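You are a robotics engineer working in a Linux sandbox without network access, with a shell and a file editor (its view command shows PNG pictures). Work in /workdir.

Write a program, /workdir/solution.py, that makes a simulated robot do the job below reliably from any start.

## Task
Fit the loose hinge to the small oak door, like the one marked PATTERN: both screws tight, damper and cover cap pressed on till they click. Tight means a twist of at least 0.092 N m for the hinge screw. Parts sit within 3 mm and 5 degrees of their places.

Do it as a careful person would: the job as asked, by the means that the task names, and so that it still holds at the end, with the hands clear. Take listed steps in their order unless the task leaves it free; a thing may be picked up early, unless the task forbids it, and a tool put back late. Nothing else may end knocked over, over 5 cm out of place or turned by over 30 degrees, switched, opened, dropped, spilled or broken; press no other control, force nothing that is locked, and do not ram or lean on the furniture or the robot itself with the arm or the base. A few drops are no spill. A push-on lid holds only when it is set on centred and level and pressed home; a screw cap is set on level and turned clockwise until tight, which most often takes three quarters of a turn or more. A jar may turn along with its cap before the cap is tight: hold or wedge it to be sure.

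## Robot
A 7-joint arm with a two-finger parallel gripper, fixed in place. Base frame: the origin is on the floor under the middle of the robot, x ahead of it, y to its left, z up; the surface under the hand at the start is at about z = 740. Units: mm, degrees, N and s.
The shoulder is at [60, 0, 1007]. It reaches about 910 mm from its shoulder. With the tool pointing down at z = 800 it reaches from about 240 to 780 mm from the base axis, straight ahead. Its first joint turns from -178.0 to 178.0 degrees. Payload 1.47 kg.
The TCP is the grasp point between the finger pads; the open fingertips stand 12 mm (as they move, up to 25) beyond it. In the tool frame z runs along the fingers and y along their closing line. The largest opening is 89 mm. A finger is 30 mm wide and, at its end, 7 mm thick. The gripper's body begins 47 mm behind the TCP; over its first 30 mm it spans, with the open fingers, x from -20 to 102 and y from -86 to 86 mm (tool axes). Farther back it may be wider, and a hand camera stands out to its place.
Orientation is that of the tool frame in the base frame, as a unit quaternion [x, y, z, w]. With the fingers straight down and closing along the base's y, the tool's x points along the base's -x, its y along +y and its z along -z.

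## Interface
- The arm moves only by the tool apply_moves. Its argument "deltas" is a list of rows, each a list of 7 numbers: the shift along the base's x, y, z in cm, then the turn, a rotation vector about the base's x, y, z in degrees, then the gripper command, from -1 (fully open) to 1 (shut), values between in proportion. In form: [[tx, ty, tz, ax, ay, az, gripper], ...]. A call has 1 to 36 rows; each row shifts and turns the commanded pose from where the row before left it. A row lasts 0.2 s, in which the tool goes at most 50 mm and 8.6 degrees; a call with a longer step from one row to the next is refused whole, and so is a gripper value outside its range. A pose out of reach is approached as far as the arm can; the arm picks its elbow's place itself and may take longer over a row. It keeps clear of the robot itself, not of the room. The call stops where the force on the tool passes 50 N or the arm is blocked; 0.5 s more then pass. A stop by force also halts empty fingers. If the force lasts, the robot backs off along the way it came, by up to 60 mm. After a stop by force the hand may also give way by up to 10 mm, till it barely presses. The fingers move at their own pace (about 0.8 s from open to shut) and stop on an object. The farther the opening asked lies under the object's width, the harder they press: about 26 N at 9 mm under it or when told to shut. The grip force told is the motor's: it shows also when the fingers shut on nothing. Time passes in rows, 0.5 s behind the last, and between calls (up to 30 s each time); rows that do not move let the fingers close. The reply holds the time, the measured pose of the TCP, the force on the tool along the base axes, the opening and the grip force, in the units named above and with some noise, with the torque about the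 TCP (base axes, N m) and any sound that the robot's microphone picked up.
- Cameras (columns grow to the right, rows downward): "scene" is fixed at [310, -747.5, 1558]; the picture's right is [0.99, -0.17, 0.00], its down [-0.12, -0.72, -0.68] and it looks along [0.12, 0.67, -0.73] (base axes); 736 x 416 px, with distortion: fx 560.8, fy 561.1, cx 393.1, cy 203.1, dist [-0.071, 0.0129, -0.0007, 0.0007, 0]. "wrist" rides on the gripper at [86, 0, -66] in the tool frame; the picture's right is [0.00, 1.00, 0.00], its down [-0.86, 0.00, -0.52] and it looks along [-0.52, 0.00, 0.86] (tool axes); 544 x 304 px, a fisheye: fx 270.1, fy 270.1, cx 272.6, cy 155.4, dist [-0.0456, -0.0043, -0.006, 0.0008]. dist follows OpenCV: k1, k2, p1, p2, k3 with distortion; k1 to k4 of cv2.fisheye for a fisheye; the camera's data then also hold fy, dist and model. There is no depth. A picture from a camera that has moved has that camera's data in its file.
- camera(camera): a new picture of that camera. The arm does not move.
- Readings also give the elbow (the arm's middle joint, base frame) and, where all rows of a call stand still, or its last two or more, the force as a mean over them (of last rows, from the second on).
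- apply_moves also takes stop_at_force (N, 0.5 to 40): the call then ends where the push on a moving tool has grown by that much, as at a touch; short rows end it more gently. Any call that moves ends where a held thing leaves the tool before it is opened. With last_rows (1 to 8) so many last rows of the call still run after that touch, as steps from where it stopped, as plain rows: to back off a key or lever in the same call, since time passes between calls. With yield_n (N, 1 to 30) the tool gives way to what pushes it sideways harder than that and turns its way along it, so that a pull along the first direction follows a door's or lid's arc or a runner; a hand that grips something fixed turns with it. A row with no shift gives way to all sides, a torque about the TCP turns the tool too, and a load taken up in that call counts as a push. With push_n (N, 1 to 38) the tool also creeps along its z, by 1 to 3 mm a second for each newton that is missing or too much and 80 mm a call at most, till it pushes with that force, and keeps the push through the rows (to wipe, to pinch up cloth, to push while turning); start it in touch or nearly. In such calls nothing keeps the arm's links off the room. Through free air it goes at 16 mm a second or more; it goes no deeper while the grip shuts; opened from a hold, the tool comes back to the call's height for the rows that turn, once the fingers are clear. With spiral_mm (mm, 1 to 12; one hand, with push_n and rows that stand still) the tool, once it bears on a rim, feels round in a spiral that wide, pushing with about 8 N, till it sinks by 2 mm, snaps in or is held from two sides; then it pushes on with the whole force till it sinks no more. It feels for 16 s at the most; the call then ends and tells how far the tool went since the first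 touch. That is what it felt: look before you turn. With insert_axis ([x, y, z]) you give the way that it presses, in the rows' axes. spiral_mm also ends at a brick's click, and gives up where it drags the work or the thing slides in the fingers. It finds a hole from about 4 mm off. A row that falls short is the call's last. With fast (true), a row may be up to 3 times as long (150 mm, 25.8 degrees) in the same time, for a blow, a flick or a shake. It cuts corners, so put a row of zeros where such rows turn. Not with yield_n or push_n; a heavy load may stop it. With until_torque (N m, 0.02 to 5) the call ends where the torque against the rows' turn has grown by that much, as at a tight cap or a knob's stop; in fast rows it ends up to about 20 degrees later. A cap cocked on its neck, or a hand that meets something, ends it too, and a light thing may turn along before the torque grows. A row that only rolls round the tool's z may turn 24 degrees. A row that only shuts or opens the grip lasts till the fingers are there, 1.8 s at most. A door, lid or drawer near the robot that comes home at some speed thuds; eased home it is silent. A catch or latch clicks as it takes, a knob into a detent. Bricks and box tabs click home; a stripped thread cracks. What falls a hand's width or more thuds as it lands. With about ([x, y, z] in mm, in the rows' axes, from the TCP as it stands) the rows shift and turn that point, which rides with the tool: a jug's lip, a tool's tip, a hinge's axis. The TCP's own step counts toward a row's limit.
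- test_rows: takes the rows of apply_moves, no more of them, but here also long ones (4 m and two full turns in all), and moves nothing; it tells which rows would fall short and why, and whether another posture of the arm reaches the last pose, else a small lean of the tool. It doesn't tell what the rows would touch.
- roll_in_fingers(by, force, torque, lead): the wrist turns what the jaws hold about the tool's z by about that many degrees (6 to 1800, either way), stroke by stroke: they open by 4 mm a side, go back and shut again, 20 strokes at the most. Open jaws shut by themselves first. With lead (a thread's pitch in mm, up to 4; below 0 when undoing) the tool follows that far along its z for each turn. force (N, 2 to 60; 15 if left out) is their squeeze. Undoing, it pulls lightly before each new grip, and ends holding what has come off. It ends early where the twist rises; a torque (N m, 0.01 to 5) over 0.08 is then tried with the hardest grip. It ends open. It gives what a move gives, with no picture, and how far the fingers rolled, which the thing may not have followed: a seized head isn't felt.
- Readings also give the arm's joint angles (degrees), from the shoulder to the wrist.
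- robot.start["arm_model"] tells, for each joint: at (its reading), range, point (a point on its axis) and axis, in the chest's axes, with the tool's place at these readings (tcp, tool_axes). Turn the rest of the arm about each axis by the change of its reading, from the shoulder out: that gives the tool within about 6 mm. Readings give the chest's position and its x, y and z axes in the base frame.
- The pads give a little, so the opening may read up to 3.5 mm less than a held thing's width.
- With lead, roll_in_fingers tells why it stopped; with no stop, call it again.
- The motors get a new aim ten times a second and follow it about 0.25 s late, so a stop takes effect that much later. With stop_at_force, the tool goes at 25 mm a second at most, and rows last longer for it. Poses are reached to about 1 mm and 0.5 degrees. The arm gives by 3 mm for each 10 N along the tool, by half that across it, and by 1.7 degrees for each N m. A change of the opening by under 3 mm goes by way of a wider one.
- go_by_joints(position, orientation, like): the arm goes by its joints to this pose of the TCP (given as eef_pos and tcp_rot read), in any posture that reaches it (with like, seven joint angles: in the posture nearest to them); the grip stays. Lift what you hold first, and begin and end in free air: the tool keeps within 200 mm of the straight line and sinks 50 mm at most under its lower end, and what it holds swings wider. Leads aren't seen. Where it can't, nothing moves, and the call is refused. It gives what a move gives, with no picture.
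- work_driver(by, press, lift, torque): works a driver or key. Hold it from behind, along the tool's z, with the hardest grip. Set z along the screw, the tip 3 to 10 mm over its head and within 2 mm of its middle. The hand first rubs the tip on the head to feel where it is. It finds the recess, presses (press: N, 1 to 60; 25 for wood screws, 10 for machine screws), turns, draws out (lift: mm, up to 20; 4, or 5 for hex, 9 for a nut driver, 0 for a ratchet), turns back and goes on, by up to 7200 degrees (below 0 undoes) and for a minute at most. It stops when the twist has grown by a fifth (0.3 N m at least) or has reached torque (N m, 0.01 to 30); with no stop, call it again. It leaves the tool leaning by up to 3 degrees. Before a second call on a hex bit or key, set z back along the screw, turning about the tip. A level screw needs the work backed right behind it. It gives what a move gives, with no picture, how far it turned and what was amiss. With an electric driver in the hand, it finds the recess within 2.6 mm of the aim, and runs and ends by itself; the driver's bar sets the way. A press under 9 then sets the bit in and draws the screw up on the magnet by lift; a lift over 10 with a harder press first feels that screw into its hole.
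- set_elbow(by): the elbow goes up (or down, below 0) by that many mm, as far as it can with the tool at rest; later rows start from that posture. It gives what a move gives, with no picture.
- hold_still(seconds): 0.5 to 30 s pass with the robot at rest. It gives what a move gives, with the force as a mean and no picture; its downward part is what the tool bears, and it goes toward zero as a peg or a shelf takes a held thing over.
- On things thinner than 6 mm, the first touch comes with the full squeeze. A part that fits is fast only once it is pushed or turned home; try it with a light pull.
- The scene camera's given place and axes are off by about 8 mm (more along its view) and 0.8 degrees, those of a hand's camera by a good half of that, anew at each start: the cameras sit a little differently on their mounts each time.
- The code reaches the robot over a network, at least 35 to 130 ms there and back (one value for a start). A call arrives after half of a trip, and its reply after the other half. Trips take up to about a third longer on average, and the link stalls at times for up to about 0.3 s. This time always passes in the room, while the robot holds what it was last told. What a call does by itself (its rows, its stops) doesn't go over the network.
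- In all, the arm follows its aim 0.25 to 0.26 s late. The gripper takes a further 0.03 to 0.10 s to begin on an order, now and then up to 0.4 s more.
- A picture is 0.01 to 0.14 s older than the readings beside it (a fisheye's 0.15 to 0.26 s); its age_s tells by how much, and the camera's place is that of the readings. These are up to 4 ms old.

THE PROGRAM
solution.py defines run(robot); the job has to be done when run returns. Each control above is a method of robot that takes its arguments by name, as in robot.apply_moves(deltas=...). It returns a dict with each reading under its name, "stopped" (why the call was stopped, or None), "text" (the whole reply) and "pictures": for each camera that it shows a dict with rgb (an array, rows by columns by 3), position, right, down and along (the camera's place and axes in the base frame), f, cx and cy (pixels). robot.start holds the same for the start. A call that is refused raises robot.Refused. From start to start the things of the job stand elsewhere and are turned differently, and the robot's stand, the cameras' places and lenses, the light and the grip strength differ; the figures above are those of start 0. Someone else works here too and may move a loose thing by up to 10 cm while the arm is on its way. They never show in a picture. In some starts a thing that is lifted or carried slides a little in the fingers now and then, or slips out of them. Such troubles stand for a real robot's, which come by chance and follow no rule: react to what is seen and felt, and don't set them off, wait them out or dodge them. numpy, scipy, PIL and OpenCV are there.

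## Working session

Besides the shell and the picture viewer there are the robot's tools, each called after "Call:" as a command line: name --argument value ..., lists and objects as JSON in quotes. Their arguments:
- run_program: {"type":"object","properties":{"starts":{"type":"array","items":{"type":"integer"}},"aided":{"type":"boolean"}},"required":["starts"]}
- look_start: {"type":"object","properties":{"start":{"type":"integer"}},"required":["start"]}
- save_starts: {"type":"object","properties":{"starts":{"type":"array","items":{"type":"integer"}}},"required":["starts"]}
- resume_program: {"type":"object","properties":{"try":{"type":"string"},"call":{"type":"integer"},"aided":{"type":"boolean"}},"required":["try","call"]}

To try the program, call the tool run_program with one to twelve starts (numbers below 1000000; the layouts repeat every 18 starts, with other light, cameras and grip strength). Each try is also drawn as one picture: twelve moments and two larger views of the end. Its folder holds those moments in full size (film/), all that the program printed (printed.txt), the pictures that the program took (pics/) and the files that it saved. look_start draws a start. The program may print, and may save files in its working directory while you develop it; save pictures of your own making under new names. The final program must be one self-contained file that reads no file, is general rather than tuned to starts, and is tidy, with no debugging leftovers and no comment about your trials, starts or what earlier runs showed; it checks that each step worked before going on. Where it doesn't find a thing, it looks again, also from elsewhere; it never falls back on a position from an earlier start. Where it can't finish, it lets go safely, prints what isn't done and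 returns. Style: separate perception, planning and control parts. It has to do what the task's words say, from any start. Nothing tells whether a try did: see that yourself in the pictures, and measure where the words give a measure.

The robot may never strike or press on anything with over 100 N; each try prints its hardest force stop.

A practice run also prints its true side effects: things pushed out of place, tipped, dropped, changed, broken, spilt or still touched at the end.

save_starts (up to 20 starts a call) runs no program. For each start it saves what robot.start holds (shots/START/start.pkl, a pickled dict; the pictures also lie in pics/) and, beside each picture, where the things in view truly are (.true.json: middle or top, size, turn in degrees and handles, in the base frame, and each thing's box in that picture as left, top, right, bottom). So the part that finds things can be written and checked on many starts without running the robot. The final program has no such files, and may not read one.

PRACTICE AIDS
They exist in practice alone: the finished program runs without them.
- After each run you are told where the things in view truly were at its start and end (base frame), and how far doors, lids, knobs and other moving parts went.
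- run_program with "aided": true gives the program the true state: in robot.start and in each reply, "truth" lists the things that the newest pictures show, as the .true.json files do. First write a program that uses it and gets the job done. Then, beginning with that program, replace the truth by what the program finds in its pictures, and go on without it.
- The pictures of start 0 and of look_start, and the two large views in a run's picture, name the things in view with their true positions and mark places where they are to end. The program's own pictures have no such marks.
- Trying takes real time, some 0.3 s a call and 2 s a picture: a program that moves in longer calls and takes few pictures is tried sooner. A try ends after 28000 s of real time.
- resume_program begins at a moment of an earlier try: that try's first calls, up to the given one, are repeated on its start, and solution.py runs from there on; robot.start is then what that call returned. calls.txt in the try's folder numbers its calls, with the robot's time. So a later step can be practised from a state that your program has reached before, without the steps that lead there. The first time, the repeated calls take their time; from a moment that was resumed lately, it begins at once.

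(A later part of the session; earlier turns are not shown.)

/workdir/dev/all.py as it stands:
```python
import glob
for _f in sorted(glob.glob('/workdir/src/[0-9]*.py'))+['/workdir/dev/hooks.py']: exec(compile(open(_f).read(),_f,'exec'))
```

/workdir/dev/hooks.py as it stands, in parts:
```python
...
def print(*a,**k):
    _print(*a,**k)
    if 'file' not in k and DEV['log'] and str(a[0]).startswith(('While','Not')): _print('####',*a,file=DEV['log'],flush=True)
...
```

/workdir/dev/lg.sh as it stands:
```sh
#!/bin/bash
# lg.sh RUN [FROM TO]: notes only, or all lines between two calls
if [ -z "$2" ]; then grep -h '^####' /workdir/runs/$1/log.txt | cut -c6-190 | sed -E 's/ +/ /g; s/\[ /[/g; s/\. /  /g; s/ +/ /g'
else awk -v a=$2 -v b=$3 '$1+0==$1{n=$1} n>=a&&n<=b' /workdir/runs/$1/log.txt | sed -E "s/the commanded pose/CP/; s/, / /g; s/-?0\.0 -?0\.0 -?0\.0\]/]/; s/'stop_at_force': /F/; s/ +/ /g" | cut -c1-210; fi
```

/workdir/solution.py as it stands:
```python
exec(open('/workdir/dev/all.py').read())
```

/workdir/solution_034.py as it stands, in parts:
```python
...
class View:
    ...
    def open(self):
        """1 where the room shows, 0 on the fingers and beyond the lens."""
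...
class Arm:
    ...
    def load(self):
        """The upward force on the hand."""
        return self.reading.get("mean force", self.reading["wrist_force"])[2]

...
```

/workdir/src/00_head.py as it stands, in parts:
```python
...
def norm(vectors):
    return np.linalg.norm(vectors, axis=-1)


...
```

Call:
run_program --starts '[31,32,33,34,35,56,36,37,39,40,41,42]' --aided true

```text
start 31: the program ran to its end; ended at 837 s after 454 calls; force stops 0; side effects: none; picture: runs/038_start31/film.png
truly, at the start (base frame, mm): loose cup hinge middle [631.0, 17.0, 755.0], turned -38.0 degrees; hinge screw middle [454.0, -476.0, 748.0], turned -156.0 degrees; hinge screw middle [481.0, -176.0, 748.0], turned 174.0 degrees; clip-on damper middle [529.0, -11.0, 750.0], turned 73.0 degrees; hinge cover cap middle [417.0, -149.0, 746.0], turned -116.0 degrees; orange cross screwdriver middle [639.0, -455.0, 833.0], turned 0.0 degrees
truly, at the end (base frame, mm): loose cup hinge middle [568.0, -324.0, 776.0], turned -92.0 degrees; hinge screw middle [611.0, -349.0, 768.0], turned -154.0 degrees; hinge screw middle [611.0, -301.0, 768.0], turned 7.0 degrees; clip-on damper middle [581.0, -324.0, 795.0], turned -91.0 degrees; hinge cover cap middle [534.0, -323.0, 791.0], turned 88.0 degrees; orange cross screwdriver middle [639.0, -455.0, 833.0], turned 1.0 degrees
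While trying to tighten the screws: it slipped out of the fingers.
While trying to tighten the screws: the arm did not get there (out of reach).
While trying to press the damper on: the damper is no longer where it was.
The hinge is fitted.

start 32: the program ran to its end; ended at 791 s after 409 calls; force stops 0; side effects: none; picture: runs/038_start32/film.png
truly, at the start (base frame, mm): loose cup hinge middle [546.0, -471.0, 755.0], turned 169.0 degrees; hinge screw middle [159.0, -527.0, 748.0], turned -144.0 degrees; hinge screw middle [18.0, -559.0, 748.0], turned 167.0 degrees; clip-on damper middle [270.0, -419.0, 750.0], turned 9.0 degrees; hinge cover cap middle [200.0, -356.0, 746.0], turned -88.0 degrees; orange cross screwdriver middle [166.0, -738.0, 833.0], turned -45.0 degrees
truly, at the end (base frame, mm): loose cup hinge middle [207.0, -596.0, 776.0], turned -135.0 degrees; hinge screw middle [254.0, -609.0, 768.0], turned 61.0 degrees; hinge screw middle [221.0, -643.0, 768.0], turned 125.0 degrees; clip-on damper middle [217.0, -605.0, 795.0], turned -135.0 degrees; hinge cover cap middle [183.0, -572.0, 791.0], turned -135.0 degrees; orange cross screwdriver middle [166.0, -738.0, 833.0], turned -45.0 degrees
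The hinge is fitted.

start 33: the program ran to its end; ended at 775 s after 382 calls; force stops 0; side effects: none; picture: runs/038_start33/film.png
truly, at the start (base frame, mm): loose cup hinge middle [703.0, 130.0, 751.0], turned -116.0 degrees; hinge screw middle [603.0, -425.0, 748.0], turned 60.0 degrees; hinge screw middle [465.0, -314.0, 748.0], turned -111.0 degrees; clip-on damper middle [441.0, -60.0, 750.0], turned 106.0 degrees; hinge cover cap middle [660.0, 6.0, 746.0], turned 137.0 degrees
truly, at the end (base frame, mm): loose cup hinge middle [666.0, -287.0, 776.0], turned -46.0 degrees; hinge screw middle [714.0, -275.0, 768.0], turned 35.0 degrees; hinge screw middle [680.0, -241.0, 768.0], turned -46.0 degrees; clip-on damper middle [676.0, -278.0, 795.0], turned -46.0 degrees; hinge cover cap middle [642.0, -310.0, 791.0], turned -46.0 degrees
The hinge is fitted.

start 34: the program ran to its end; ended at 751 s after 368 calls; force stops 0; side effects: none; picture: runs/038_start34/film.png
truly, at the start (base frame, mm): loose cup hinge middle [404.0, 147.0, 751.0], turned -64.0 degrees; hinge screw middle [416.0, -209.0, 748.0], turned 72.0 degrees; clip-on damper middle [517.0, 302.0, 750.0], turned 180.0 degrees; hinge cover cap middle [698.0, 357.0, 746.0], turned -85.0 degrees; orange cross screwdriver middle [589.0, -155.0, 833.0], turned 0.0 degrees; red plug middle [563.0, -300.0, 746.0], turned -135.0 degrees; yellow plug middle [562.0, -241.0, 746.0], turned -176.0 degrees; red link lead middle [505.0, -412.0, 743.0]; red plug middle [566.0, -524.0, 746.0], turned 143.0 degrees
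truly, at the end (base frame, mm): loose cup hinge middle [518.0, -25.0, 776.0], turned -91.0 degrees; clip-on damper middle [531.0, -25.0, 795.0], turned -91.0 degrees; hinge cover cap middle [484.0, -24.0, 790.0], turned -91.0 degrees; orange cross screwdriver middle [589.0, -155.0, 833.0], turned 0.0 degrees; red plug middle [563.0, -300.0, 746.0], turned -135.0 degrees; yellow plug middle [562.0, -241.0, 746.0], turned -176.0 degrees; red link lead middle [505.0, -412.0, 743.0]; red plug middle [566.0, -524.0, 746.0], turned 143.0 degrees
The hinge is fitted.

start 35: the program ran to its end; ended at 2927 s after 1973 calls; force stops 0; side effects: none; picture: runs/038_start35/film.png
truly, at the start (base frame, mm): loose cup hinge middle [794.0, 131.0, 751.0], turned 122.0 degrees; hinge screw middle [435.0, -378.0, 748.0], turned -118.0 degrees; hinge screw middle [462.0, -380.0, 748.0], turned 162.0 degrees; clip-on damper middle [465.0, 101.0, 750.0], turned -150.0 degrees; hinge cover cap middle [509.0, 207.0, 746.0], turned -30.0 degrees
truly, at the end (base frame, mm): loose cup hinge middle [518.0, -173.0, 776.0], turned -92.0 degrees; hinge screw middle [561.0, -199.0, 768.0], turned -146.0 degrees; clip-on damper middle [531.0, -174.0, 795.0], turned -92.0 degrees; hinge cover cap middle [484.0, -172.0, 791.0], turned 88.0 degrees
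While trying to tighten the screws: the screwdriver does not go into place.
While trying to tighten the screws: the screwdriver does not go into place.
While trying to tighten the screws: the screwdriver does not go into place.
While trying to tighten the screws: the screwdriver does not go into place.
While trying to tighten the screws: the screwdriver does not go into place.
While trying to tighten the screws: the screwdriver does not go into place.
While trying to tighten the screws: the screwdriver does not go into place.
While trying to tighten the screws: the screwdriver does not go into place.
While trying to tighten the screws: the screwdriver does not go into place.
The hinge is fitted.

start 56: the program ran to its end; ended at 870 s after 625 calls; force stops 0; side effects: none; picture: runs/038_start56/film.png
truly, at the start (base frame, mm): loose cup hinge middle [690.0, 367.0, 762.0], turned -65.0 degrees; hinge screw middle [442.0, 134.0, 748.0], turned -41.0 degrees; hinge screw middle [716.0, -67.0, 743.0], turned -15.0 degrees; clip-on damper middle [480.0, 366.0, 750.0], turned -15.0 degrees; hinge cover cap middle [556.0, 391.0, 746.0], turned -169.0 degrees; orange cross screwdriver middle [639.0, -105.0, 833.0], turned 0.0 degrees
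truly, at the end (base frame, mm): 
While trying to set the second screw: it slipped out of the fingers.
While trying to set the second screw: it slipped out of the fingers.
While trying to set the second screw: the fingers did not get hold of the screw.
While trying to set the second screw: the screw is no longer where it was.
While trying to set the second screw: the fingers did not get hold of the screw.
While trying to set the second screw: the fingers did not get hold of the screw.
While trying to set the second screw: the fingers did not get hold of the screw.
While trying to set the second screw: the screw is no longer where it was.
While trying to set the second screw: the fingers did not get hold of the screw.
While trying to set the second screw: the fingers did not get hold of the screw.
Not done: set the second screw, tighten the screws, put the screwdriver back, measure the fixed hinge, press the damper on, press the cover cap on.

start 36: the program ran to its end; ended at 803 s after 419 calls; force stops 0; side effects: none; picture: runs/038_start36/film.png
truly, at the start (base frame, mm): loose cup hinge middle [778.0, 46.0, 752.0], turned 144.0 degrees; hinge screw middle [442.0, -249.0, 748.0], turned -101.0 degrees; hinge screw middle [452.0, -327.0, 748.0], turned 121.0 degrees; clip-on damper middle [378.0, -204.0, 750.0], turned 170.0 degrees; hinge cover cap middle [430.0, -141.0, 746.0], turned 5.0 degrees
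truly, at the end (base frame, mm): loose cup hinge middle [568.0, -325.0, 776.0], turned -91.0 degrees; hinge screw middle [611.0, -301.0, 768.0], turned -83.0 degrees; hinge screw middle [610.0, -349.0, 768.0], turned 84.0 degrees; clip-on damper middle [581.0, -325.0, 795.0], turned -91.0 degrees; hinge cover cap middle [534.0, -324.0, 791.0], turned 89.0 degrees
The hinge is fitted.

start 37: the program ran to its end; ended at 1017 s after 572 calls; force stops 0; side effects: none; picture: runs/038_start37/film.png
truly, at the start (base frame, mm): loose cup hinge middle [502.0, 500.0, 762.0], turned -85.0 degrees; hinge screw middle [614.0, 143.0, 748.0], turned -26.0 degrees; hinge screw middle [696.0, 10.0, 748.0], turned -110.0 degrees; clip-on damper middle [523.0, 163.0, 750.0], turned 126.0 degrees; hinge cover cap middle [412.0, 383.0, 746.0], turned -48.0 degrees
truly, at the end (base frame, mm): loose cup hinge middle [666.0, 208.0, 776.0], turned -46.0 degrees; hinge screw middle [680.0, 254.0, 768.0], turned -36.0 degrees; hinge screw middle [714.0, 220.0, 768.0], turned -144.0 degrees; clip-on damper middle [676.0, 217.0, 795.0], turned -47.0 degrees; hinge cover cap middle [642.0, 184.0, 791.0], turned -46.0 degrees
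While trying to set the first screw: it slipped out of the fingers.
The hinge is fitted.

start 39: the program ran to its end; ended at 808 s after 380 calls; force stops 0; side effects: none; picture: runs/038_start39/film.png
truly, at the start (base frame, mm): loose cup hinge middle [435.0, 267.0, 751.0], turned -104.0 degrees; hinge screw middle [642.0, 261.0, 748.0], turned -17.0 degrees; hinge screw middle [723.0, 194.0, 748.0], turned -67.0 degrees; clip-on damper middle [266.0, 617.0, 750.0], turned -149.0 degrees; hinge cover cap middle [566.0, 266.0, 746.0], turned 137.0 degrees
truly, at the end (base frame, mm): loose cup hinge middle [676.0, 368.0, 776.0], turned 1.0 degrees; hinge screw middle [699.0, 411.0, 768.0], turned -94.0 degrees; clip-on damper middle [676.0, 382.0, 795.0], turned 1.0 degrees; hinge cover cap middle [676.0, 335.0, 791.0], turned 1.0 degrees
The hinge is fitted.

start 40: the program ran to its end; ended at 938 s after 500 calls; force stops 0; side effects: none; picture: runs/038_start40/film.png
truly, at the start (base frame, mm): loose cup hinge middle [569.0, -128.0, 754.0], turned -9.0 degrees; hinge screw middle [480.0, -367.0, 748.0], turned 34.0 degrees; hinge screw middle [455.0, -589.0, 748.0], turned -38.0 degrees; clip-on damper middle [471.0, -433.0, 750.0], turned 8.0 degrees; hinge cover cap middle [473.0, -306.0, 746.0], turned -176.0 degrees; orange cross screwdriver middle [639.0, -505.0, 833.0], turned 0.0 degrees
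truly, at the end (base frame, mm): loose cup hinge middle [568.0, -375.0, 776.0], turned -89.0 degrees; clip-on damper middle [581.0, -375.0, 795.0], turned -89.0 degrees; hinge cover cap middle [534.0, -376.0, 791.0], turned -89.0 degrees; orange cross screwdriver middle [640.0, -506.0, 833.0], turned 0.0 degrees
While trying to seat the hinge: it slipped out of the fingers.
While trying to seat the hinge: the fingers did not get hold of the hinge.
While trying to seat the hinge: it slipped out of the fingers.
While trying to seat the hinge: the hinge has slid too far in the fingers.
The hinge is fitted.

start 41: the program ran to its end; ended at 1105 s after 590 calls; force stops 0; side effects: none; picture: runs/038_start41/film.png
truly, at the start (base frame, mm): loose cup hinge middle [382.0, 490.0, 754.0], turned 46.0 degrees; hinge screw middle [693.0, 41.0, 748.0], turned 160.0 degrees; hinge screw middle [696.0, 85.0, 748.0], turned -101.0 degrees; clip-on damper middle [531.0, 180.0, 750.0], turned 17.0 degrees; hinge cover cap middle [428.0, 266.0, 746.0], turned -159.0 degrees; orange cross screwdriver middle [738.0, 236.0, 833.0], turned 45.0 degrees
truly, at the end (base frame, mm): loose cup hinge middle [597.0, 277.0, 776.0], turned -43.0 degrees; hinge screw middle [643.0, 291.0, 768.0], turned 85.0 degrees; hinge screw middle [609.0, 325.0, 768.0], turned 151.0 degrees; clip-on damper middle [606.0, 287.0, 795.0], turned -43.0 degrees; hinge cover cap middle [574.0, 252.0, 791.0], turned -43.0 degrees; orange cross screwdriver middle [739.0, 235.0, 833.0], turned 90.0 degrees
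While trying to set the first screw: the screw is no longer held properly.
While trying to put the screwdriver back: it slipped out of the fingers.
While trying to press the cover cap on: it slipped out of the fingers.
The hinge is fitted.

start 42: the program ran to its end; ended at 999 s after 581 calls; force stops 0; side effects: none; picture: runs/038_start42/film.png
truly, at the start (base frame, mm): loose cup hinge middle [364.0, 334.0, 751.0], turned -46.0 degrees; hinge screw middle [406.0, 136.0, 748.0], turned 110.0 degrees; clip-on damper middle [475.0, 643.0, 750.0], turned -69.0 degrees; hinge cover cap middle [311.0, 441.0, 746.0], turned 155.0 degrees; orange cross screwdriver middle [589.0, 145.0, 833.0], turned 0.0 degrees; yellow plug middle [562.0, 59.0, 746.0], turned -176.0 degrees; red plug middle [563.0, 0.0, 746.0], turned -135.0 degrees
truly, at the end (base frame, mm): loose cup hinge middle [518.0, 276.0, 776.0], turned -91.0 degrees; clip-on damper middle [532.0, 276.0, 795.0], turned -92.0 degrees; hinge cover cap middle [485.0, 277.0, 791.0], turned 89.0 degrees; orange cross screwdriver middle [591.0, 146.0, 833.0], turned 1.0 degrees; yellow plug middle [562.0, 59.0, 746.0], turned -176.0 degrees; red plug middle [563.0, 0.0, 746.0], turned -135.0 degrees
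While trying to set the first screw: the fingers did not get hold of the screw.
The hinge is fitted.
```

```bash
cd /workdir && cp solution_034.py solution.py; dev/lg.sh 038_start35 | awk '/tighten the screws clock/{p=1} p' | head -75; dev/lg.sh 038_start35 | grep -E "proud|finger|grip screwdriver|tight$|hold screwd" | head -60
```

```text
[258] == tighten the screws clock 458.2 real 496
[270] examine screwdriver at [36 -130 93.] 1.68 [20 -0.8 -0.2] mid [34.7 -130 93 ] true [34.7 -129.5 92.8] yaw 0 tilt 1
[270] grip screwdriver (array([0., 0., 140., -45., 0., -0.]), 27, 18, 0)
[276] shows screwdriver True 0.76 mid [34.7 -130 93 ] true [34.7 -129.5 92.8] yaw 0 tilt 1
[284] shows screwdriver True 0.66 mid [6.1 24.2 135.2] true [5.7 24.5 134.8] yaw 53 tilt 0
[286] lower screwdriver 2.8 [-0.36 -0.43] 
[290] lower screwdriver 1.2 [0.47 -0.52] 
[294] lower screwdriver 0.8 [0.58 -0.77] 
[298] lower screwdriver 0.3 [0.71 -0.79] 
[302] lower screwdriver -0.3 [0.87 -0.9 ] 
[304] tight
[307] shows screwdriver True 0.91 mid [5.8 -23.9 135.1] true [5.7 -23.5 134.8] yaw 47 tilt 1
[309] lower screwdriver 4.8 [0.93 -0.93] 
[311] lower screwdriver 4.8 [0.54 -0.45] 
[314] lower screwdriver 4.9 [0.46 -0.41] 
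[317] lower screwdriver 4.9 [0.21 0.56] 
[320] lower screwdriver 4.8 [-0.32 -0.75] 
[324] hold screwdriver change [-0.1 0.1 -0.2 0 0 0 ] mid [78.9 21 141.8] true [78.7 21.5 141.8] yaw 46 tilt 0
[328] lower screwdriver 4.7 [0.37 -0.04] 
[330] lower screwdriver 4.5 [0.2 0.02] 
[333] lower screwdriver 4.6 [0.81 -0.35] 
[336] lower screwdriver 4.6 [0.64 0.46] 
[339] lower screwdriver 4.6 [-0.12 -1.3 ] 
[342] lower screwdriver 4.6 [1.64 -0.3 ] 
[345] lower screwdriver 4.6 [-0.74 0.19] 
[348] lower screwdriver 4.8 [0.62 -1.31] 
[351] lower screwdriver 5.9 [0 0.57] 
[354] lower screwdriver 4.7 [-1.09 -0.74] 
[357] lower screwdriver 5.0 [0.73 0.31] 
[360] lower screwdriver 6.1 [0.58 -0.64] 
[364] hold screwdriver change [-0.1 0.1 0 0 0 -0 ] mid [79.5 20.9 142.5] true [79.7 21.5 142.8] yaw 46 tilt 0
[368] lower screwdriver 4.7 [0.47 -0.24] 
[370] lower screwdriver 4.4 [0.25 -0.22] 
[373] lower screwdriver 4.5 [0.9 -0.63] 
[376] lower screwdriver 4.5 [0.37 0.74] 
[379] lower screwdriver 4.6 [-0.26 -1.12] 
[382] lower screwdriver 5.0 [0.79 -0.05] 
[385] lower screwdriver 4.5 [-0.61 0.93] 
[388] lower screwdriver 4.4 [0.45 -0.8 ] 
[391] lower screwdriver 5.6 [0.63 0.8 ] 
[394] lower screwdriver 4.4 [-1.26 -0.48] 
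[397] lower screwdriver 4.8 [1.12 -0.57] 
[400] lower screwdriver 6.1 [0.26 -0.39] 
[403] lower screwdriver 4.7 [-0.38 -1.77] 
[406] lower screwdriver 5.4 [0.96 0.64] 
[409] lower screwdriver 4.9 [-1.32 -0.36] 
[412] lower screwdriver 4.4 [1.46 -1.58] 
[415] lower screwdriver 5.6 [0.55 0.96] 
[418] lower screwdriver 4.7 [-0.99 -1.52] 
[421] lower screwdriver 5.6 [0.94 -0.09] 
[424] lower screwdriver 5.5 [-1.62 1.32] 
[427] lower screwdriver 5.0 [0.01 -1.57] 
[430] lower screwdriver 6.4 [0.47 -0.5 ] 
[432] lower screwdriver 6.6 [0.42 -0.17] 
[434] lower screwdriver 6.5 [-0.58 0.32] 
[436] lower screwdriver 6.0 [0.38 -0.2 ] 
While trying to tighten the screws: the screwdriver does not go into place.
[441] shows screwdriver True 0.92 mid [36.2 -130.7 161.5] true [35.7 -130.5 161.8] yaw 0 tilt 0
[443] lower screwdriver -0.8 [0.28 -1.2 ] 
[457] examine screwdriver at [36 -130 92.] 1.66 [24.7 1.1 1 ] mid [37 -130.4 93 ] true [36.7 -130.5 92.8] yaw 0 tilt 1
[457] grip screwdriver (array([0., 0., 140., -45., 0., -0.]), 27, 18, 0)
[463] shows screwdriver True 0.78 mid [37 -130.4 93 ] true [36.7 -130.5 92.8] yaw 0 tilt 1
[471] shows screwdriver True 0.95 mid [5.8 -24.1 134.9] true [5.7 -23.5 134.8] yaw 44 tilt 1
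[473] lower screwdriver 5.3 [0.07 0.59] 
[476] lower screwdriver 5.2 [-0.11 0.66] 
[479] lower screwdriver 5.1 [0.49 0.05] 
[482] lower screwdriver 5.2 [0 1.04] 
[485] lower screwdriver 5.1 [-0.18 -0.69] 
[489] hold screwdriver change [-0.4 0.4 -0.6 0 0 0 ] mid [78.3 21 142.1] true [78.7 21.5 142.8] yaw 44 tilt 1
[493] lower screwdriver 4.4 [0.39 0.5 ] 
[495] lower screwdriver 4.7 [0.29 0.21] 
[498] lower screwdriver 4.9 [0.02 -0.01] 
[501] lower screwdriver 4.5 [-0.14 0.94] 
[504] lower screwdriver 4.4 [-0.73 -0.49] 
[507] lower screwdriver 5.2 [0.41 0.13] 
[114] finger pitch 0 stroke 135
[129] proud 3.7
[136] proud 1.5
[242] finger pitch 0 stroke 120
[258] proud -0.8
[270] grip screwdriver (array([0., 0., 140., -45., 0., -0.]), 27, 18, 0)
[304] tight
[324] hold screwdriver change [-0.1 0.1 -0.2 0 0 0 ] mid [78.9 21 141.8] true [78.7 21.5 141.8] yaw 46 tilt 0
[364] hold screwdriver change [-0.1 0.1 0 0 0 -0 ] mid [79.5 20.9 142.5] true [79.7 21.5 142.8] yaw 46 tilt 0
[457] grip screwdriver (array([0., 0., 140., -45., 0., -0.]), 27, 18, 0)
[489] hold screwdriver change [-0.4 0.4 -0.6 0 0 0 ] mid [78.3 21 142.1] true [78.7 21.5 142.8] yaw 44 tilt 1
[529] hold screwdriver change [0.1 -0.1 0.2 0 0 -0 ] mid [80 21.1 142.8] true [80.7 21.5 142.8] yaw 45 tilt 1
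[619] grip screwdriver (array([0., 0., 140., -45., 0., -0.]), 27, 18, 0)
[651] hold screwdriver change [-0.4 0.4 -0.5 -0 0 0 ] mid [78.9 20.6 142.5] true [79.7 20.5 142.8] yaw 44 tilt 0
[691] hold screwdriver change [0.4 -0.4 0.1 0 0 -0 ] mid [79.8 20.4 142.7] true [79.7 20.5 142.8] yaw 45 tilt 1
[786] grip screwdriver (array([0., 0., 140., -45., 0., -0.]), 27, 18, 0)
[817] hold screwdriver change [-0.1 0.1 -0.5 0 0 0 ] mid [79.1 20.5 142.2] true [79.7 20.5 142.8] yaw 47 tilt 0
[856] hold screwdriver change [-1.4 1.4 0 0 0.7 0.7] mid [78.8 21.1 142.2] true [79.7 21.5 142.8] yaw 46 tilt 0
[946] grip screwdriver (array([0., 0., 140., -45., 0., -0.]), 27, 18, 0)
[977] hold screwdriver change [-1.4 1.4 -0.6 0 0.7 0.7] mid [78.7 21 141.1] true [79.7 21.5 141.8] yaw 44 tilt 1
[1017] hold screwdriver change [0.1 -0.1 0.2 -0 0 0 ] mid [79.2 21.5 142.3] true [79.7 21.5 142.8] yaw 44 tilt 1
[1111] grip screwdriver (array([0., 0., 140., -45., 0., -0.]), 27, 18, 0)
[1142] hold screwdriver change [-0.1 0.1 -0.6 -0 0 0 ] mid [79.3 21.3 141.1] true [79.7 21.5 141.8] yaw 45 tilt 0
[1182] hold screwdriver change [0.4 -0.4 0.3 -0 0 0 ] mid [79.7 21.9 143 ] true [79.7 21.5 142.8] yaw 46 tilt 1
[1277] grip screwdriver (array([0., 0., 140., -45., 0., -0.]), 27, 18, 0)
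[1309] hold screwdriver change [-0.4 0.4 -0.7 0 0 -0 ] mid [78.6 20.1 141.2] true [78.7 20.5 141.8] yaw 48 tilt 0
[1349] hold screwdriver change [-0.1 0.1 -0.2 0 0 0 ] mid [79.4 20.1 143.1] true [79.7 20.5 143.8] yaw 47 tilt 0
[1443] grip screwdriver (array([0., 0., 140., -45., 0., -0.]), 27, 18, 0)
[1474] hold screwdriver change [-0.1 0.1 -0.7 0 0 0 ] mid [79.8 20.9 141.8] true [79.7 21.5 141.8] yaw 45 tilt 0
[1514] hold screwdriver change [0.1 -0.1 0.1 0 0 -0 ] mid [79.3 21.6 142.3] true [79.7 21.5 142.8] yaw 45 tilt 0
[1606] grip screwdriver (array([0., 0., 140., -45., 0., -0.]), 27, 18, 0)
[1638] hold screwdriver change [-0.1 0.1 -0.8 -0 0 -0 ] mid [78.6 21.9 142.5] true [78.7 22.5 142.8] yaw 46 tilt 0
[1678] hold screwdriver change [-1.1 1.1 -0.2 0 0.7 0.7] mid [80.3 21.4 141.5] true [80.7 21.5 141.8] yaw 46 tilt 0
[1791] hold screwdriver change [4.1 -4.1 1 0 -2.1 -2.1] mid [80.5 -4.1 143 ] true [80.7 -4.5 143.8] yaw 0 tilt 3
[1809] grip screwdriver (array([0., 0., 140., -45., 0., -0.]), 27, 18, 0)
[1851] tight
```

```bash
cd /workdir && dev/lg.sh 038_start56 | awk '/set the second screw clock/{p=1} p' | cut -c1-150
```

```text
[129] == set the second screw clock 251.3 real 344
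[141] examine screw at [114 -88 8.] 1.52 [67 80 -0.] mid [111.3 -92.7 3.9] true [111.8 -91.7 2.8] yaw -15 tilt 79
[141] grip screw None
[141] grip screw None
[141] grip screw None
[141] grip screw None
[161] examine screw at [123 -102 4.] 1.85 [53 80 -0.] mid [118 -96.9 3.9] true [117.8 -96.7 2.8] yaw 136 tilt 79
[161] grip screw None
[161] grip screw None
[161] grip screw None
[161] grip screw None
[183] examine screw at [119 -112 4.] 1.60 [36 80 -0.] mid [121.6 -101.5 3.9] true [121.8 -100.7 2.8] yaw 158 tilt 79
[183] grip screw None
[183] grip screw None
[183] grip screw (array([-21.1, -11.8, -2 , -89.3, -3.9, 80 ]), 18, 12, 76)
[189] shows screw True 0.32 mid [121.6 -101.5 3.9] true [121.8 -100.7 2.8] yaw 158 tilt 79
While trying to set the second screw: it slipped out of the fingers.
[207] examine screw at [-134 -126 5.] none true [-160.2 -14.7 2.8] yaw -7 tilt 79
[219] cands screw 1.60 [-161 -16 4.] 1.38 [-2 158 34.] 1.27 [-160 -16 4.]
[228] examine screw at [-161 -16 4.] 1.61 [120 80 0.] mid [-159.6 -15.2 3.9] true [-160.2 -14.7 2.8] yaw -7 tilt 79
[228] grip screw (array([-18.6, -0 , 15.3, 180 , 20 , -0 ]), 9, 12, 60)
[234] shows screw True 0.33 mid [-159.6 -15.2 3.9] true [-160.2 -14.7 2.8] yaw -7 tilt 79
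While trying to set the second screw: it slipped out of the fingers.
[252] examine screw at [29 45 35.] 2.08 [3 80 -0.] mid [27.5 61.1 34.3] true [28.7 61.3 33.8] yaw 84 tilt 79
[252] grip screw None
[252] grip screw None
[252] grip screw (array([-21.2, 0.3, -2.8, -16.8, -79.6, 16.5]), 9, 12, 37)
[256] shows screw True 0.56 mid [27.5 61.1 34.3] true [28.7 61.3 33.8] yaw 84 tilt 79
[264] lower screw -1.5 [1.62 -1.05] 
[276] examine screw at [-139 165 2.] 1.58 [6 0 0.] mid [-143.5 146.8 8.3] true [-144.3 149.3 7.8] yaw -43 tilt 180
[276] grip screw (array([5.8, 1.6, 18.5, 15 , 0 , -0 ]), 9, 12, -10)
[282] shows screw True 0.22 mid [-143.5 146.8 8.3] true [-144.3 149.3 7.8] yaw -43 tilt 180
While trying to set the second screw: the fingers did not get hold of the screw.
[298] examine screw at [-144 147 8.] 1.55 [3 0 0.] mid [-143.6 143.8 8.3] true [-143.3 146.3 7.8] yaw -45 tilt 180
[298] grip screw (array([5.8, 1.6, 18.5, 15 , 0 , -0 ]), 9, 12, -10)
[302] shows screw False 0.09 mid [-143.6 143.8 8.3] true [-143.3 146.3 7.8] yaw -45 tilt 180
[312] examine screw at [-144 144 8.] 1.47 [-3 0 0.] mid [-141.5 148.9 8.3] true [-143.3 146.3 7.8] yaw -45 tilt 180
While trying to set the second screw: the screw is no longer where it was.
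[323] examine screw at [-141 149 8.] 1.42 [27 80 -0.] mid [-148.1 144 3.9] true [-143.3 146.3 7.8] yaw -45 tilt 180
[323] grip screw None
[323] grip screw None
[323] grip screw (array([-21.2, -0.3, -2.8, 16.8, -79.6, -16.5]), 9, 12, 37)
[327] shows screw True 0.35 mid [-148.1 144 3.9] true [-143.3 146.3 7.8] yaw -45 tilt 180
[334] lower screw -0.2 [0.07 -0.32] 
[346] examine screw at [-138 164 4.] 1.49 [0 0 0.] mid [-142 165.2 8.3] true [-141.3 166.3 7.8] yaw 72 tilt 180
[346] grip screw (array([5.2, 3 , 18.5, 30 , 0 , -0 ]), 9, 12, -10)
[352] shows screw False 0.16 mid [-142 165.2 8.3] true [-141.3 166.3 7.8] yaw 72 tilt 180
[362] examine screw at [-142 165 8.] 1.45 [-6 0 0.] mid [-142 165.1 8.3] true [-141.3 166.3 7.8] yaw 72 tilt 180
While trying to set the second screw: the fingers did not get hold of the screw.
[380] examine screw at [-142 165 8.] 1.59 [6 0 0.] mid [-141.4 162.4 8.3] true [-141.3 165.3 7.8] yaw 72 tilt 180
[380] grip screw (array([5.8, 1.6, 18.5, 15 , 0 , -0 ]), 9, 12, -10)
[384] shows screw False 0.07 mid [-141.4 162.4 8.3] true [-141.3 165.3 7.8] yaw 72 tilt 180
[394] examine screw at [-141 162 8.] 1.41 [-3 0 0.] mid [-142 165.1 8.3] true [-141.3 165.3 7.8] yaw 72 tilt 180
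While trying to set the second screw: the fingers did not get hold of the screw.
[412] examine screw at [-142 165 8.] 1.41 [6 0 0.] mid [-140 159.6 8.3] true [-140.3 163.3 7.8] yaw 71 tilt 180
[412] grip screw (array([5.8, 1.6, 18.5, 15 , 0 , -0 ]), 9, 12, -10)
[416] shows screw False 0.09 mid [-140 159.6 8.3] true [-140.3 163.3 7.8] yaw 71 tilt 180
[426] examine screw at [-140 160 8.] 1.44 [-6 0 0.] mid [-141.5 162 8.3] true [-140.3 163.3 7.8] yaw 71 tilt 180
While trying to set the second screw: the fingers did not get hold of the screw.
[444] examine screw at [-142 162 8.] 1.43 [-3 0 0.] mid [-137.3 162.9 8.3] true [-139.3 159.3 7.8] yaw 69 tilt 180
[444] grip screw (array([5.2, 3 , 18.5, 30 , 0 , -0 ]), 9, 12, -10)
[448] shows screw False 0.17 mid [-137.3 162.9 8.3] true [-139.3 159.3 7.8] yaw 69 tilt 180
[459] examine screw at [-137 163 8.] 1.32 [3 0 0.] mid [-139.4 158.1 8.3] true [-139.3 159.3 7.8] yaw 69 tilt 180
[471] cands screw 1.51 [-140 156 8.] 0.96 [54 -47 34.]
[480] examine screw at [-140 156 8.] 1.51 [6 0 0.] mid [-139.1 158.6 8.3] true [-139.3 159.3 7.8] yaw 69 tilt 180
While trying to set the second screw: the screw is no longer where it was.
[491] examine screw at [-139 159 8.] 1.43 [6 0 0.] mid [-140.2 157 8.3] true [-139.3 159.3 7.8] yaw 69 tilt 180
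[491] grip screw (array([5.8, 1.6, 18.5, 15 , 0 , -0 ]), 9, 12, -10)
[495] shows screw False 0.18 mid [-140.2 157 8.3] true [-139.3 159.3 7.8] yaw 69 tilt 180
[505] examine screw at [-140 157 8.] 1.39 [-6 0 0.] mid [-140.2 157.6 8.3] true [-139.3 159.3 7.8] yaw 69 tilt 180
[517] cands screw 1.54 [-140 156 8.] 1.50 [-6 16 34.] 1.09 [47 -48 34.]
[526] examine screw at [-140 156 8.] 1.54 [6 0 0.] mid [-139.2 158.2 8.3] true [-139.3 159.3 7.8] yaw 69 tilt 180
While trying to set the second screw: the fingers did not get hold of the screw.
[544] examine screw at [-139 158 8.] 1.31 [-6 0 0.] mid [-139.3 156.6 8.3] true [-139.3 157.3 7.8] yaw 69 tilt 180
[556] cands screw 1.44 [-140 154 8.] 0.96 [40 -47 39.]
[567] examine screw at [-140 154 8.] 1.49 [-6 0 0.] mid [-139.3 156.5 8.3] true [-139.3 157.3 7.8] yaw 69 tilt 180
[567] grip screw (array([4.2, 4.2, 18.5, 45 , 0 , -0 ]), 9, 12, -10)
[571] shows screw False 0.18 mid [-139.3 156.5 8.3] true [-139.3 157.3 7.8] yaw 69 tilt 180
[581] examine screw at [-139 157 8.] 1.38 [-3 0 0.] mid [-139.6 156.9 8.3] true [-139.3 157.3 7.8] yaw 69 tilt 180
[593] cands screw 1.60 [-6 15 34.] 1.47 [-139 154 8.] 1.09 [47 -48 34.]
[602] examine screw at [-6 15 34.] none true [5.8 24.3 29.8] yaw -48 tilt 0
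[615] examine screw at [-139 154 8.] 1.49 [-6 0 0.] mid [-139.4 156.6 8.3] true [-139.3 157.3 7.8] yaw 69 tilt 180
While trying to set the second screw: the fingers did not get hold of the screw.
[619] == withdraw clock 861.3 real 776
Not done: set the second screw, tighten the screws, put the screwdriver back, measure the fixed hinge, press the damper on, press the cover cap on.
[625] real 779
```

```bash
cd /workdir && dev/lg.sh 038_start35 | awk '/second screw clock/{p=1} /tighten the screws clock/{p=0} p' | cut -c1-150; dev/lg.sh 038_start35 236 258 | sed -E 's/ q \[[^]]*\]//'; dev/lg.sh 038_start35 | awk '/^\[17[0-9][0-9]\]/{p=1} /put the screwdriver back clock/{p=0} p' | tail -32 | cut -c1-130
```

```text
[136] == set the second screw clock 273.8 real 342
[148] examine screw at [286 341 4.] none true [5.7 24.5 29.8] yaw -160 tilt 0
[160] cands screw 0.59 [284 -236 4.] 0.26 [464 164 4.] 0.25 [464 116 4.]
[171] examine screw at [284 -236 4.] none true [5.7 24.5 29.8] yaw -160 tilt 0
[180] examine screw at [464 164 4.] none true [5.7 24.5 29.8] yaw -160 tilt 0
[210] cands screw 1.24 [-117 -201 8.] 0.54 [-6 -279 4.] 0.52 [14 -272 4.] 0.47 [466 -85 4.]
[221] examine screw at [-117 -201 8.] 1.97 [-6 0 0.] mid [-119.2 -203.3 8.3] true [-119.3 -202.6 7.8] yaw -118 tilt 0
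[221] grip screw (array([4.2, -4.2, 18.5, -45 , 0 , -0 ]), 9, 12, -10)
[227] shows screw True 0.55 mid [-119.2 -203.3 8.3] true [-119.3 -202.6 7.8] yaw -118 tilt 0
[234] shows screw True 0.51 mid [6.2 -24.8 52.4] true [5.7 -24.5 52.8] yaw -44 tilt 0
[236] lower screw 0.5 [0.26 0.22] 
[239] bites True
[242] finger pitch 0 stroke 120
[258] proud -0.8
236 390.1 apply 17 [0.1 0.2 -9.9 -0.0 -0.1 0.2] {F3} -> [11.4 -21.3 64.6] hd 23 F [1.0 -0.5 0.6] Mz -0.05 gap 8.9 ['stopped in row 13: force r']
#### [236] lower screw 0.5 [0.26 0.22] 
237 392.9 apply 11 [-1.8 -7.0 -2.4 0.0 -0.0 -75.0] -> [9.7 -28.0 63.9] hd -51 F [-2.8 2.2 4.2] Mz -0.06 gap 8.9 
238 394.3 apply 4 [0.0 0.6 4.2 0.2 0.0 0.4] -> [9.6 -27.9 63.9] hd -51 F [1.48 0.0 -4.56] Mz -0.02 gap 8.9 
239 395.1 apply 1 [0.0 0.0 -2.5 ] -> [9.6 -27.9 63.9] hd -51 F [-1.2 0.7 -0.8] Mz -0.01 gap 8.9 
#### [239] bites True
240 396.1 apply 1 [0.0 0.0 0.0 ] -> [9.8 -28.0 64.1] hd -51 F [-0.25 0.13 -0.43] Mz -0.02 gap 17.0 
241 397.9 apply 2 [-0.0 -0.0 14.0 ] -> [9.5 -28.8 77.6] hd -51 F [0.5 0.5 1.2] Mz 0.01 gap 17.0 
242 399.9 apply 1 [0.0 0.0 0.0 ] -> [9.5 -28.8 77.6] hd -51 F [0.02 -0.02 0.11] Mz 0.03 gap 14.7 
#### [242] finger pitch 0 stroke 120
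243 400.9 apply 1 [0.0 0.0 24.6 ] -> [8.9 -27.8 102.4] hd -51 F [0.6 -0.7 -0.4] Mz -0.01 gap 14.7 
244 404.0 go_by 1 [0 0 0 0 0 0] -> [8.5 -18.4 102.7] hd 68 F [1.1 0.2 0.1] Mz -0.01 gap 14.7 
245 405.0 apply 1 [0.0 0.0 -25.0 ] -> [7.7 -18.2 77.9] hd 68 F [1.1 -0.1 0.6] Mz 0.02 gap 14.7 
246 410.9 apply 23 [-0.0 0.0 -10.9 ] -> [8.3 -18.3 66.7] hd 68 F [-0.1 -0.9 0.3] Mz -0.01 gap 14.7 
247 416.1 apply 21 [-0.0 0.0 -0.7 ] -> [8.2 -18.2 65.6] hd 68 F [-0.7 -0.7 0.4] Mz 0.01 gap 14.7 
248 421.5 apply 21 [-0.0 0.0 -0.7 ] -> [7.7 -18.4 65.4] hd 69 F [-0.5 0.8 0.4] Mz 0.0 gap 14.7 
249 426.9 apply 21 [-0.0 0.0 -0.7 ] -> [8.0 -19.1 64.0] hd 69 F [0.2 -0.1 0.3] Mz -0.04 gap 14.7 
250 432.4 apply 21 [-0.0 0.0 -0.7 ] -> [8.6 -18.0 63.9] hd 68 F [0.4 1.4 1.1] Mz 0.03 gap 14.7 
251 437.6 apply 21 [-0.0 0.0 -0.7 ] -> [8.2 -17.7 62.5] hd 69 F [-0.4 -0.5 0.9] Mz -0.03 gap 14.7 
252 442.8 apply 21 [-0.0 0.0 -0.7 ] -> [8.0 -18.5 61.4] hd 68 F [0.2 1.0 -0.4] Mz -0.01 gap 14.7 
253 448.0 apply 21 [-0.0 0.0 -0.7 ] -> [8.3 -18.8 61.0] hd 68 F [0.4 -0.6 0.3] Mz -0.01 gap 14.7 
254 453.5 apply 21 [-0.0 0.0 -0.7 ] -> [12.5 -16.2 60.9] hd 67 F [11.5 1.1 -2.2] Mz -1.11 gap 12.9 
255 454.3 apply 1 [0.0 0.0 8.0 ] -> [12.2 -16.1 60.9] hd 67 F [15.4 -0.2 -15.0] Mz -1.06 gap 12.5 
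256 455.5 apply 2 [0.0 0.0 8.2 ] -> [10.0 -15.1 61.0] hd 67 F [17.5 0.0 -21.5] Mz -0.9 gap 8.7 
257 456.9 apply 36 [-0.9 -1.6 -7.8 -0.3 -0.2 0.5] {F4} -> [10.1 -15.1 61.3] hd 67 F [4.2 -0.8 -0.4] Mz -0.7 gap 8.7 ['stopped in row 4: force ro']
258 458.2 apply 2 [0.0 0.0 16.1 ] -> [11.1 -14.7 63.7] hd 68 F [15.5 -2.6 -27.4] Mz -0.74 gap 12.0 
#### [258] proud -0.8
#### [258] == tighten the screws clock 458.2 real 496
[1735] lower screwdriver -0.5 [0.15 0.17] 
[1739] lower screwdriver -2.4 [0.34 -0.89] 
[1742] lower screwdriver -0.6 [0.01 -0.43] 
[1746] lower screwdriver -1.0 [-0.47 -0.69] 
[1750] lower screwdriver -1.5 [0.23 -0.33] 
[1754] lower screwdriver -2.6 [-0.6 0.11] 
[1757] lower screwdriver 4.3 [-0.35 -0.12] 
[1760] lower screwdriver -2.6 [-0.13 -0.58] 
[1763] lower screwdriver -2.6 [1.46 -0.22] 
[1766] lower screwdriver 4.2 [0.63 0.47] 
[1769] lower screwdriver -2.5 [0.03 0.11] 
While trying to tighten the screws: the screwdriver does not go into place.
[1774] shows screwdriver True 0.98 mid [35.3 -129.2 160.7] true [36.7 -129.5 161.8] yaw 0 tilt 3
[1776] lower screwdriver 52.5 [-0.69 -0.22] 
[1778] lower screwdriver 52.3 [0.17 0.37] 
[1781] lower screwdriver 52.4 [-1.31 -0.07] 
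[1784] lower screwdriver 52.3 [0.58 -1.46] 
[1787] lower screwdriver 52.4 [0.73 0.05] 
[1791] hold screwdriver change [4.1 -4.1 1 0 -2.1 -2.1] mid [80.5 -4.1 143 ] true [80.7 -4.5 143.8] yaw 0 tilt 3
[1795] lower screwdriver -0.7 [0.43 0.17] 
[1809] examine screwdriver at [36 -130 92.] 1.65 [21.5 0.4 -1.1] mid [35.5 -128.7 93 ] true [35.7 -128.5 92.8] yaw 0 tilt 1
[1809] grip screwdriver (array([0., 0., 140., -45., 0., -0.]), 27, 18, 0)
[1815] shows screwdriver True 0.74 mid [35.5 -128.7 93 ] true [35.7 -128.5 92.8] yaw 0 tilt 1
[1823] shows screwdriver True 0.94 mid [6.2 -25.1 135.2] true [5.7 -25.5 135.8] yaw 46 tilt 0
[1825] lower screwdriver 3.0 [0.42 -0.1 ] 
[1829] lower screwdriver 1.5 [0.56 -0.51] 
[1833] lower screwdriver 1.3 [1.08 -0.47] 
[1837] lower screwdriver 0.6 [0.94 -0.95] 
[1841] lower screwdriver 0.9 [1.07 -0.56] 
[1845] lower screwdriver 0.5 [0 0.91] 
[1849] lower screwdriver -1.0 [0.93 -0.11] 
[1851] tight
```

```bash
cd /workdir && cat > solution.py <<'EOT'
def run(robot):
    print(robot.start["text"])
    robot.camera(camera="scene")
    print([ (t["name"], t["centre"], t.get("yaw"), t.get("tilt")) for t in robot.camera(camera="wrist").get("truth", [])])
EOT
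```

```text
(no output)
```

Call:
resume_program --try "038_start35" --call 255 --aided true

```text
start 35: the program ran to its end; ended at 455 s after 2 calls; force stops 0; side effects: flap screw1 is still touched; flap hinge is still touched; picture: runs/039_start35/film.png
truly, at the start (base frame, mm): loose cup hinge middle [794.0, 131.0, 751.0], turned 122.0 degrees; hinge screw middle [435.0, -378.0, 748.0], turned -118.0 degrees; hinge screw middle [462.0, -380.0, 748.0], turned 162.0 degrees; clip-on damper middle [465.0, 101.0, 750.0], turned -150.0 degrees; hinge cover cap middle [509.0, 207.0, 746.0], turned -30.0 degrees
truly, at the end (base frame, mm): loose cup hinge middle [517.0, -174.0, 777.0], turned -91.0 degrees; hinge screw middle [561.0, -199.0, 773.0], turned -90.0 degrees; hinge screw middle [560.0, -151.0, 770.0], turned -160.0 degrees; clip-on damper middle [465.0, 101.0, 750.0], turned -150.0 degrees; hinge cover cap middle [509.0, 207.0, 746.0], turned -30.0 degrees; orange cross screwdriver middle [589.0, -305.0, 833.0], turned 0.0 degrees; yellow plug middle [562.0, -391.0, 746.0], turned -176.0 degrees; red plug middle [563.0, -450.0, 746.0], turned -135.0 degrees; red link lead middle [505.0, -562.0, 743.0]
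clock: 454.3
eef_pos: [566.5, -191.5, 801.0]
tcp_rot: [0.834, 0.551, -0.001, -0.003]
wrist_force: [15.2, -0.3, -15.8]
torque: [0.09, 0.14, -1.05]
finger_gap: 12.4
grasp_force: 0.1
joint angles: [-20.5, 26.2, -0.3, 110.8, 0.3, 43.4, -87.8]
elbow: [225.1, -63.2, 1248.8]
joints allow a turn about the tool's z of: [300.0, -120.0]
chest position: [0.5, -0.0, 1006.9]
chest axes: [[1.0, 0.0, -0.0007], [0.0, 1.0, 0.0001], [0.0007, -0.0001, 1.0]]
[('loose cup hinge', [517.0, -174.0, 777.0], -91.0, 1), ('hinge screw', [561.0, -199.0, 773.0], -90.0, 0), ('hinge screw', [560.0, -151.0, 770.0], -160.0, 0), ('clip-on damper', [465.0, 101.0, 750.0], -150.0, 0), ('hinge cover cap', [509.0, 207.0, 746.0], -30.0, 0), ('orange cross screwdriver', [589.0, -305.0, 833.0], 0.0, 1), ('yellow plug', [562.0, -391.0, 746.0], -176.0, 90), ('red plug', [563.0, -450.0, 746.0], -135.0, 90), ('red link lead', [505.0, -562.0, 743.0], None, None)]
```

```bash
cd /workdir && cp solution_034.py solution.py; ls runs/039_start35/pics; python3 -c "
import cv2,numpy as np,glob
w=cv2.imread(sorted(glob.glob('runs/039_start35/pics/*wrist.png'))[-1]);s=cv2.imread(sorted(glob.glob('runs/039_start35/pics/*scene.png'))[-1])
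import json
j=json.load(open(sorted(glob.glob('runs/039_start35/pics/*scene.json'))[-1]));p=np.array([560,-185,785])-j['position'];c=[p@j[k] for k in('right','down','along')];u,v=int(j['cx']+j['f']*c[0]/c[2]),int(j['cy']+j['f']*c[1]/c[2])
g=lambda a:(255*(a/255.)**.6).astype(np.uint8)
cv2.imwrite('pics/m.png',np.hstack([g(cv2.resize(w[130:304,185:359],(600,600),interpolation=cv2.INTER_CUBIC)),g(cv2.resize(s[v-40:v+40,u-40:u+40],(600,600),interpolation=cv2.INTER_CUBIC))]))
"
```

```text
294_scene.json
294_scene.png
295_wrist.json
295_wrist.png
```

View /workdir/pics/m.png

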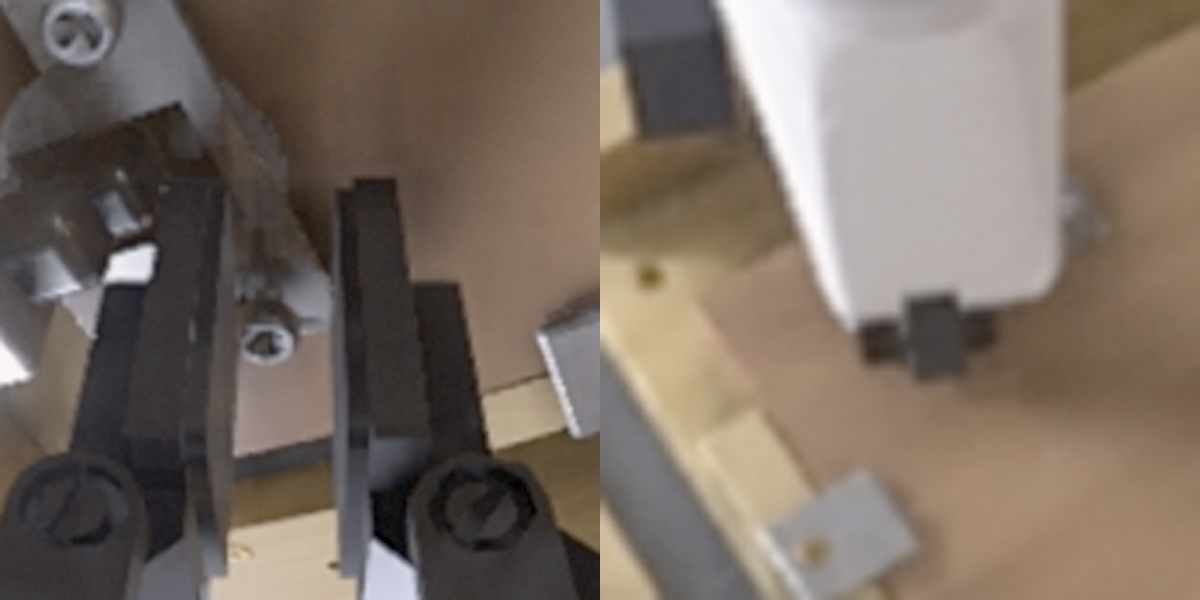

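```bash
cd /workdir && cat > dev/t21.py <<'EOT'
import re,glob,sys,numpy as np
n=0
for f in sorted(glob.glob(f'/workdir/runs/{sys.argv[1]}/log.txt')):
    on=False
    for l in open(f):
        if 'finger pitch' in l: on=True
        if '] ==' in l: on=False
        m=re.search(r'-> (\[.*?\]) hd (\S+) F (\[.*?\]) Mz (\S+) gap (\S+)',l)
        if on and m:
            F=np.array(eval(m[3]));n+=1
            if np.linalg.norm(F[:2])>4 or F[2]<-4 or abs(float(m[4]))>.2: print(f[14:26],l.split()[0],l.split()[3],m[0])
print(n)
EOT
python3 dev/t21.py '03[2358]_*'
cat > solution.py <<'EOT'
def run(robot):
    def go(row,n=1):
        r=robot.apply_moves(deltas=[row]*n);print(row,n,r["eef_pos"],r["wrist_force"],r["torque"],r["finger_gap"],r["stopped"])
    g=1-2*15/89
    for i in range(4): go([0.14,-0.07,0,0,0,-15,g])
    for i in range(4): go([-0.14,0.07,0,0,0,15,g])
    for i in range(3): go([-0.05,0.01,0,0,0,5,g])
    for i in range(5): go([0.14,-0.07,0,0,0,-15,g])
    go([0,0,.4,0,0,0,g],2)
EOT
```

```text
032_start5/l 240 14 -> [10.6, -19.0, 69.3] hd 5 F [3.5, 8.4, -1.5] Mz -0.14 gap 15.2
038_start31/ 181 22 -> [10.8, -18.5, 61.3] hd 58 F [4.0, 0.2, -0.4] Mz -0.07 gap 14.0
038_start33/ 186 19 -> [12.4, -18.3, 61.4] hd 60 F [4.9, 1.7, -0.6] Mz -0.18 gap 14.1
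038_start33/ 187 19 -> [12.5, -18.0, 60.8] hd 60 F [2.5, 3.2, 2.2] Mz -0.21 gap 14.5
038_start33/ 192 23 -> [11.7, -18.6, 61.5] hd 60 F [3.3, 3.2, -0.7] Mz -0.08 gap 14.3
038_start33/ 193 18 -> [12.3, -18.6, 61.0] hd 60 F [3.1, 3.3, 0.0] Mz -0.13 gap 14.8
038_start35/ 254 21 -> [12.5, -16.2, 60.9] hd 67 F [11.5, 1.1, -2.2] Mz -1.11 gap 12.9
038_start35/ 255 1 -> [12.2, -16.1, 60.9] hd 67 F [15.4, -0.2, -15.0] Mz -1.06 gap 12.5
038_start35/ 256 2 -> [10.0, -15.1, 61.0] hd 67 F [17.5, 0.0, -21.5] Mz -0.9 gap 8.7
038_start35/ 257 36 -> [10.1, -15.1, 61.3] hd 67 F [4.2, -0.8, -0.4] Mz -0.7 gap 8.7
038_start35/ 258 2 -> [11.1, -14.7, 63.7] hd 68 F [15.5, -2.6, -27.4] Mz -0.74 gap 12.0
038_start36/ 207 25 -> [12.6, -15.7, 61.3] hd 65 F [7.7, 1.7, -0.8] Mz -0.45 gap 13.4
038_start36/ 208 21 -> [11.4, -18.2, 60.8] hd 65 F [8.3, -0.1, 0.0] Mz -0.76 gap 12.8
038_start36/ 210 20 -> [12.6, -16.8, 59.8] hd 65 F [7.3, 1.6, 0.7] Mz -0.7 gap 13.4
038_start36/ 211 1 -> [12.3, -16.6, 59.7] hd 65 F [12.4, -3.1, -11.7] Mz -0.52 gap 12.5
038_start36/ 212 2 -> [9.9, -15.5, 60.6] hd 65 F [13.7, -6.8, -17.7] Mz -0.29 gap 8.6
038_start36/ 213 36 -> [9.9, -15.5, 60.7] hd 65 F [-0.8, 0.4, -0.1] Mz -0.25 gap 8.6
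038_start36/ 214 2 -> [11.7, -16.2, 61.0] hd 65 F [12.0, -6.1, -25.6] Mz -0.29 gap 12.1
038_start37/ 325 20 -> [12.7, -17.0, 61.3] hd 64 F [5.1, 4.8, -2.9] Mz -0.36 gap 13.6
038_start37/ 326 1 -> [11.3, -16.7, 61.5] hd 63 F [8.0, 6.7, -10.8] Mz -0.34 gap 12.6
1657
```

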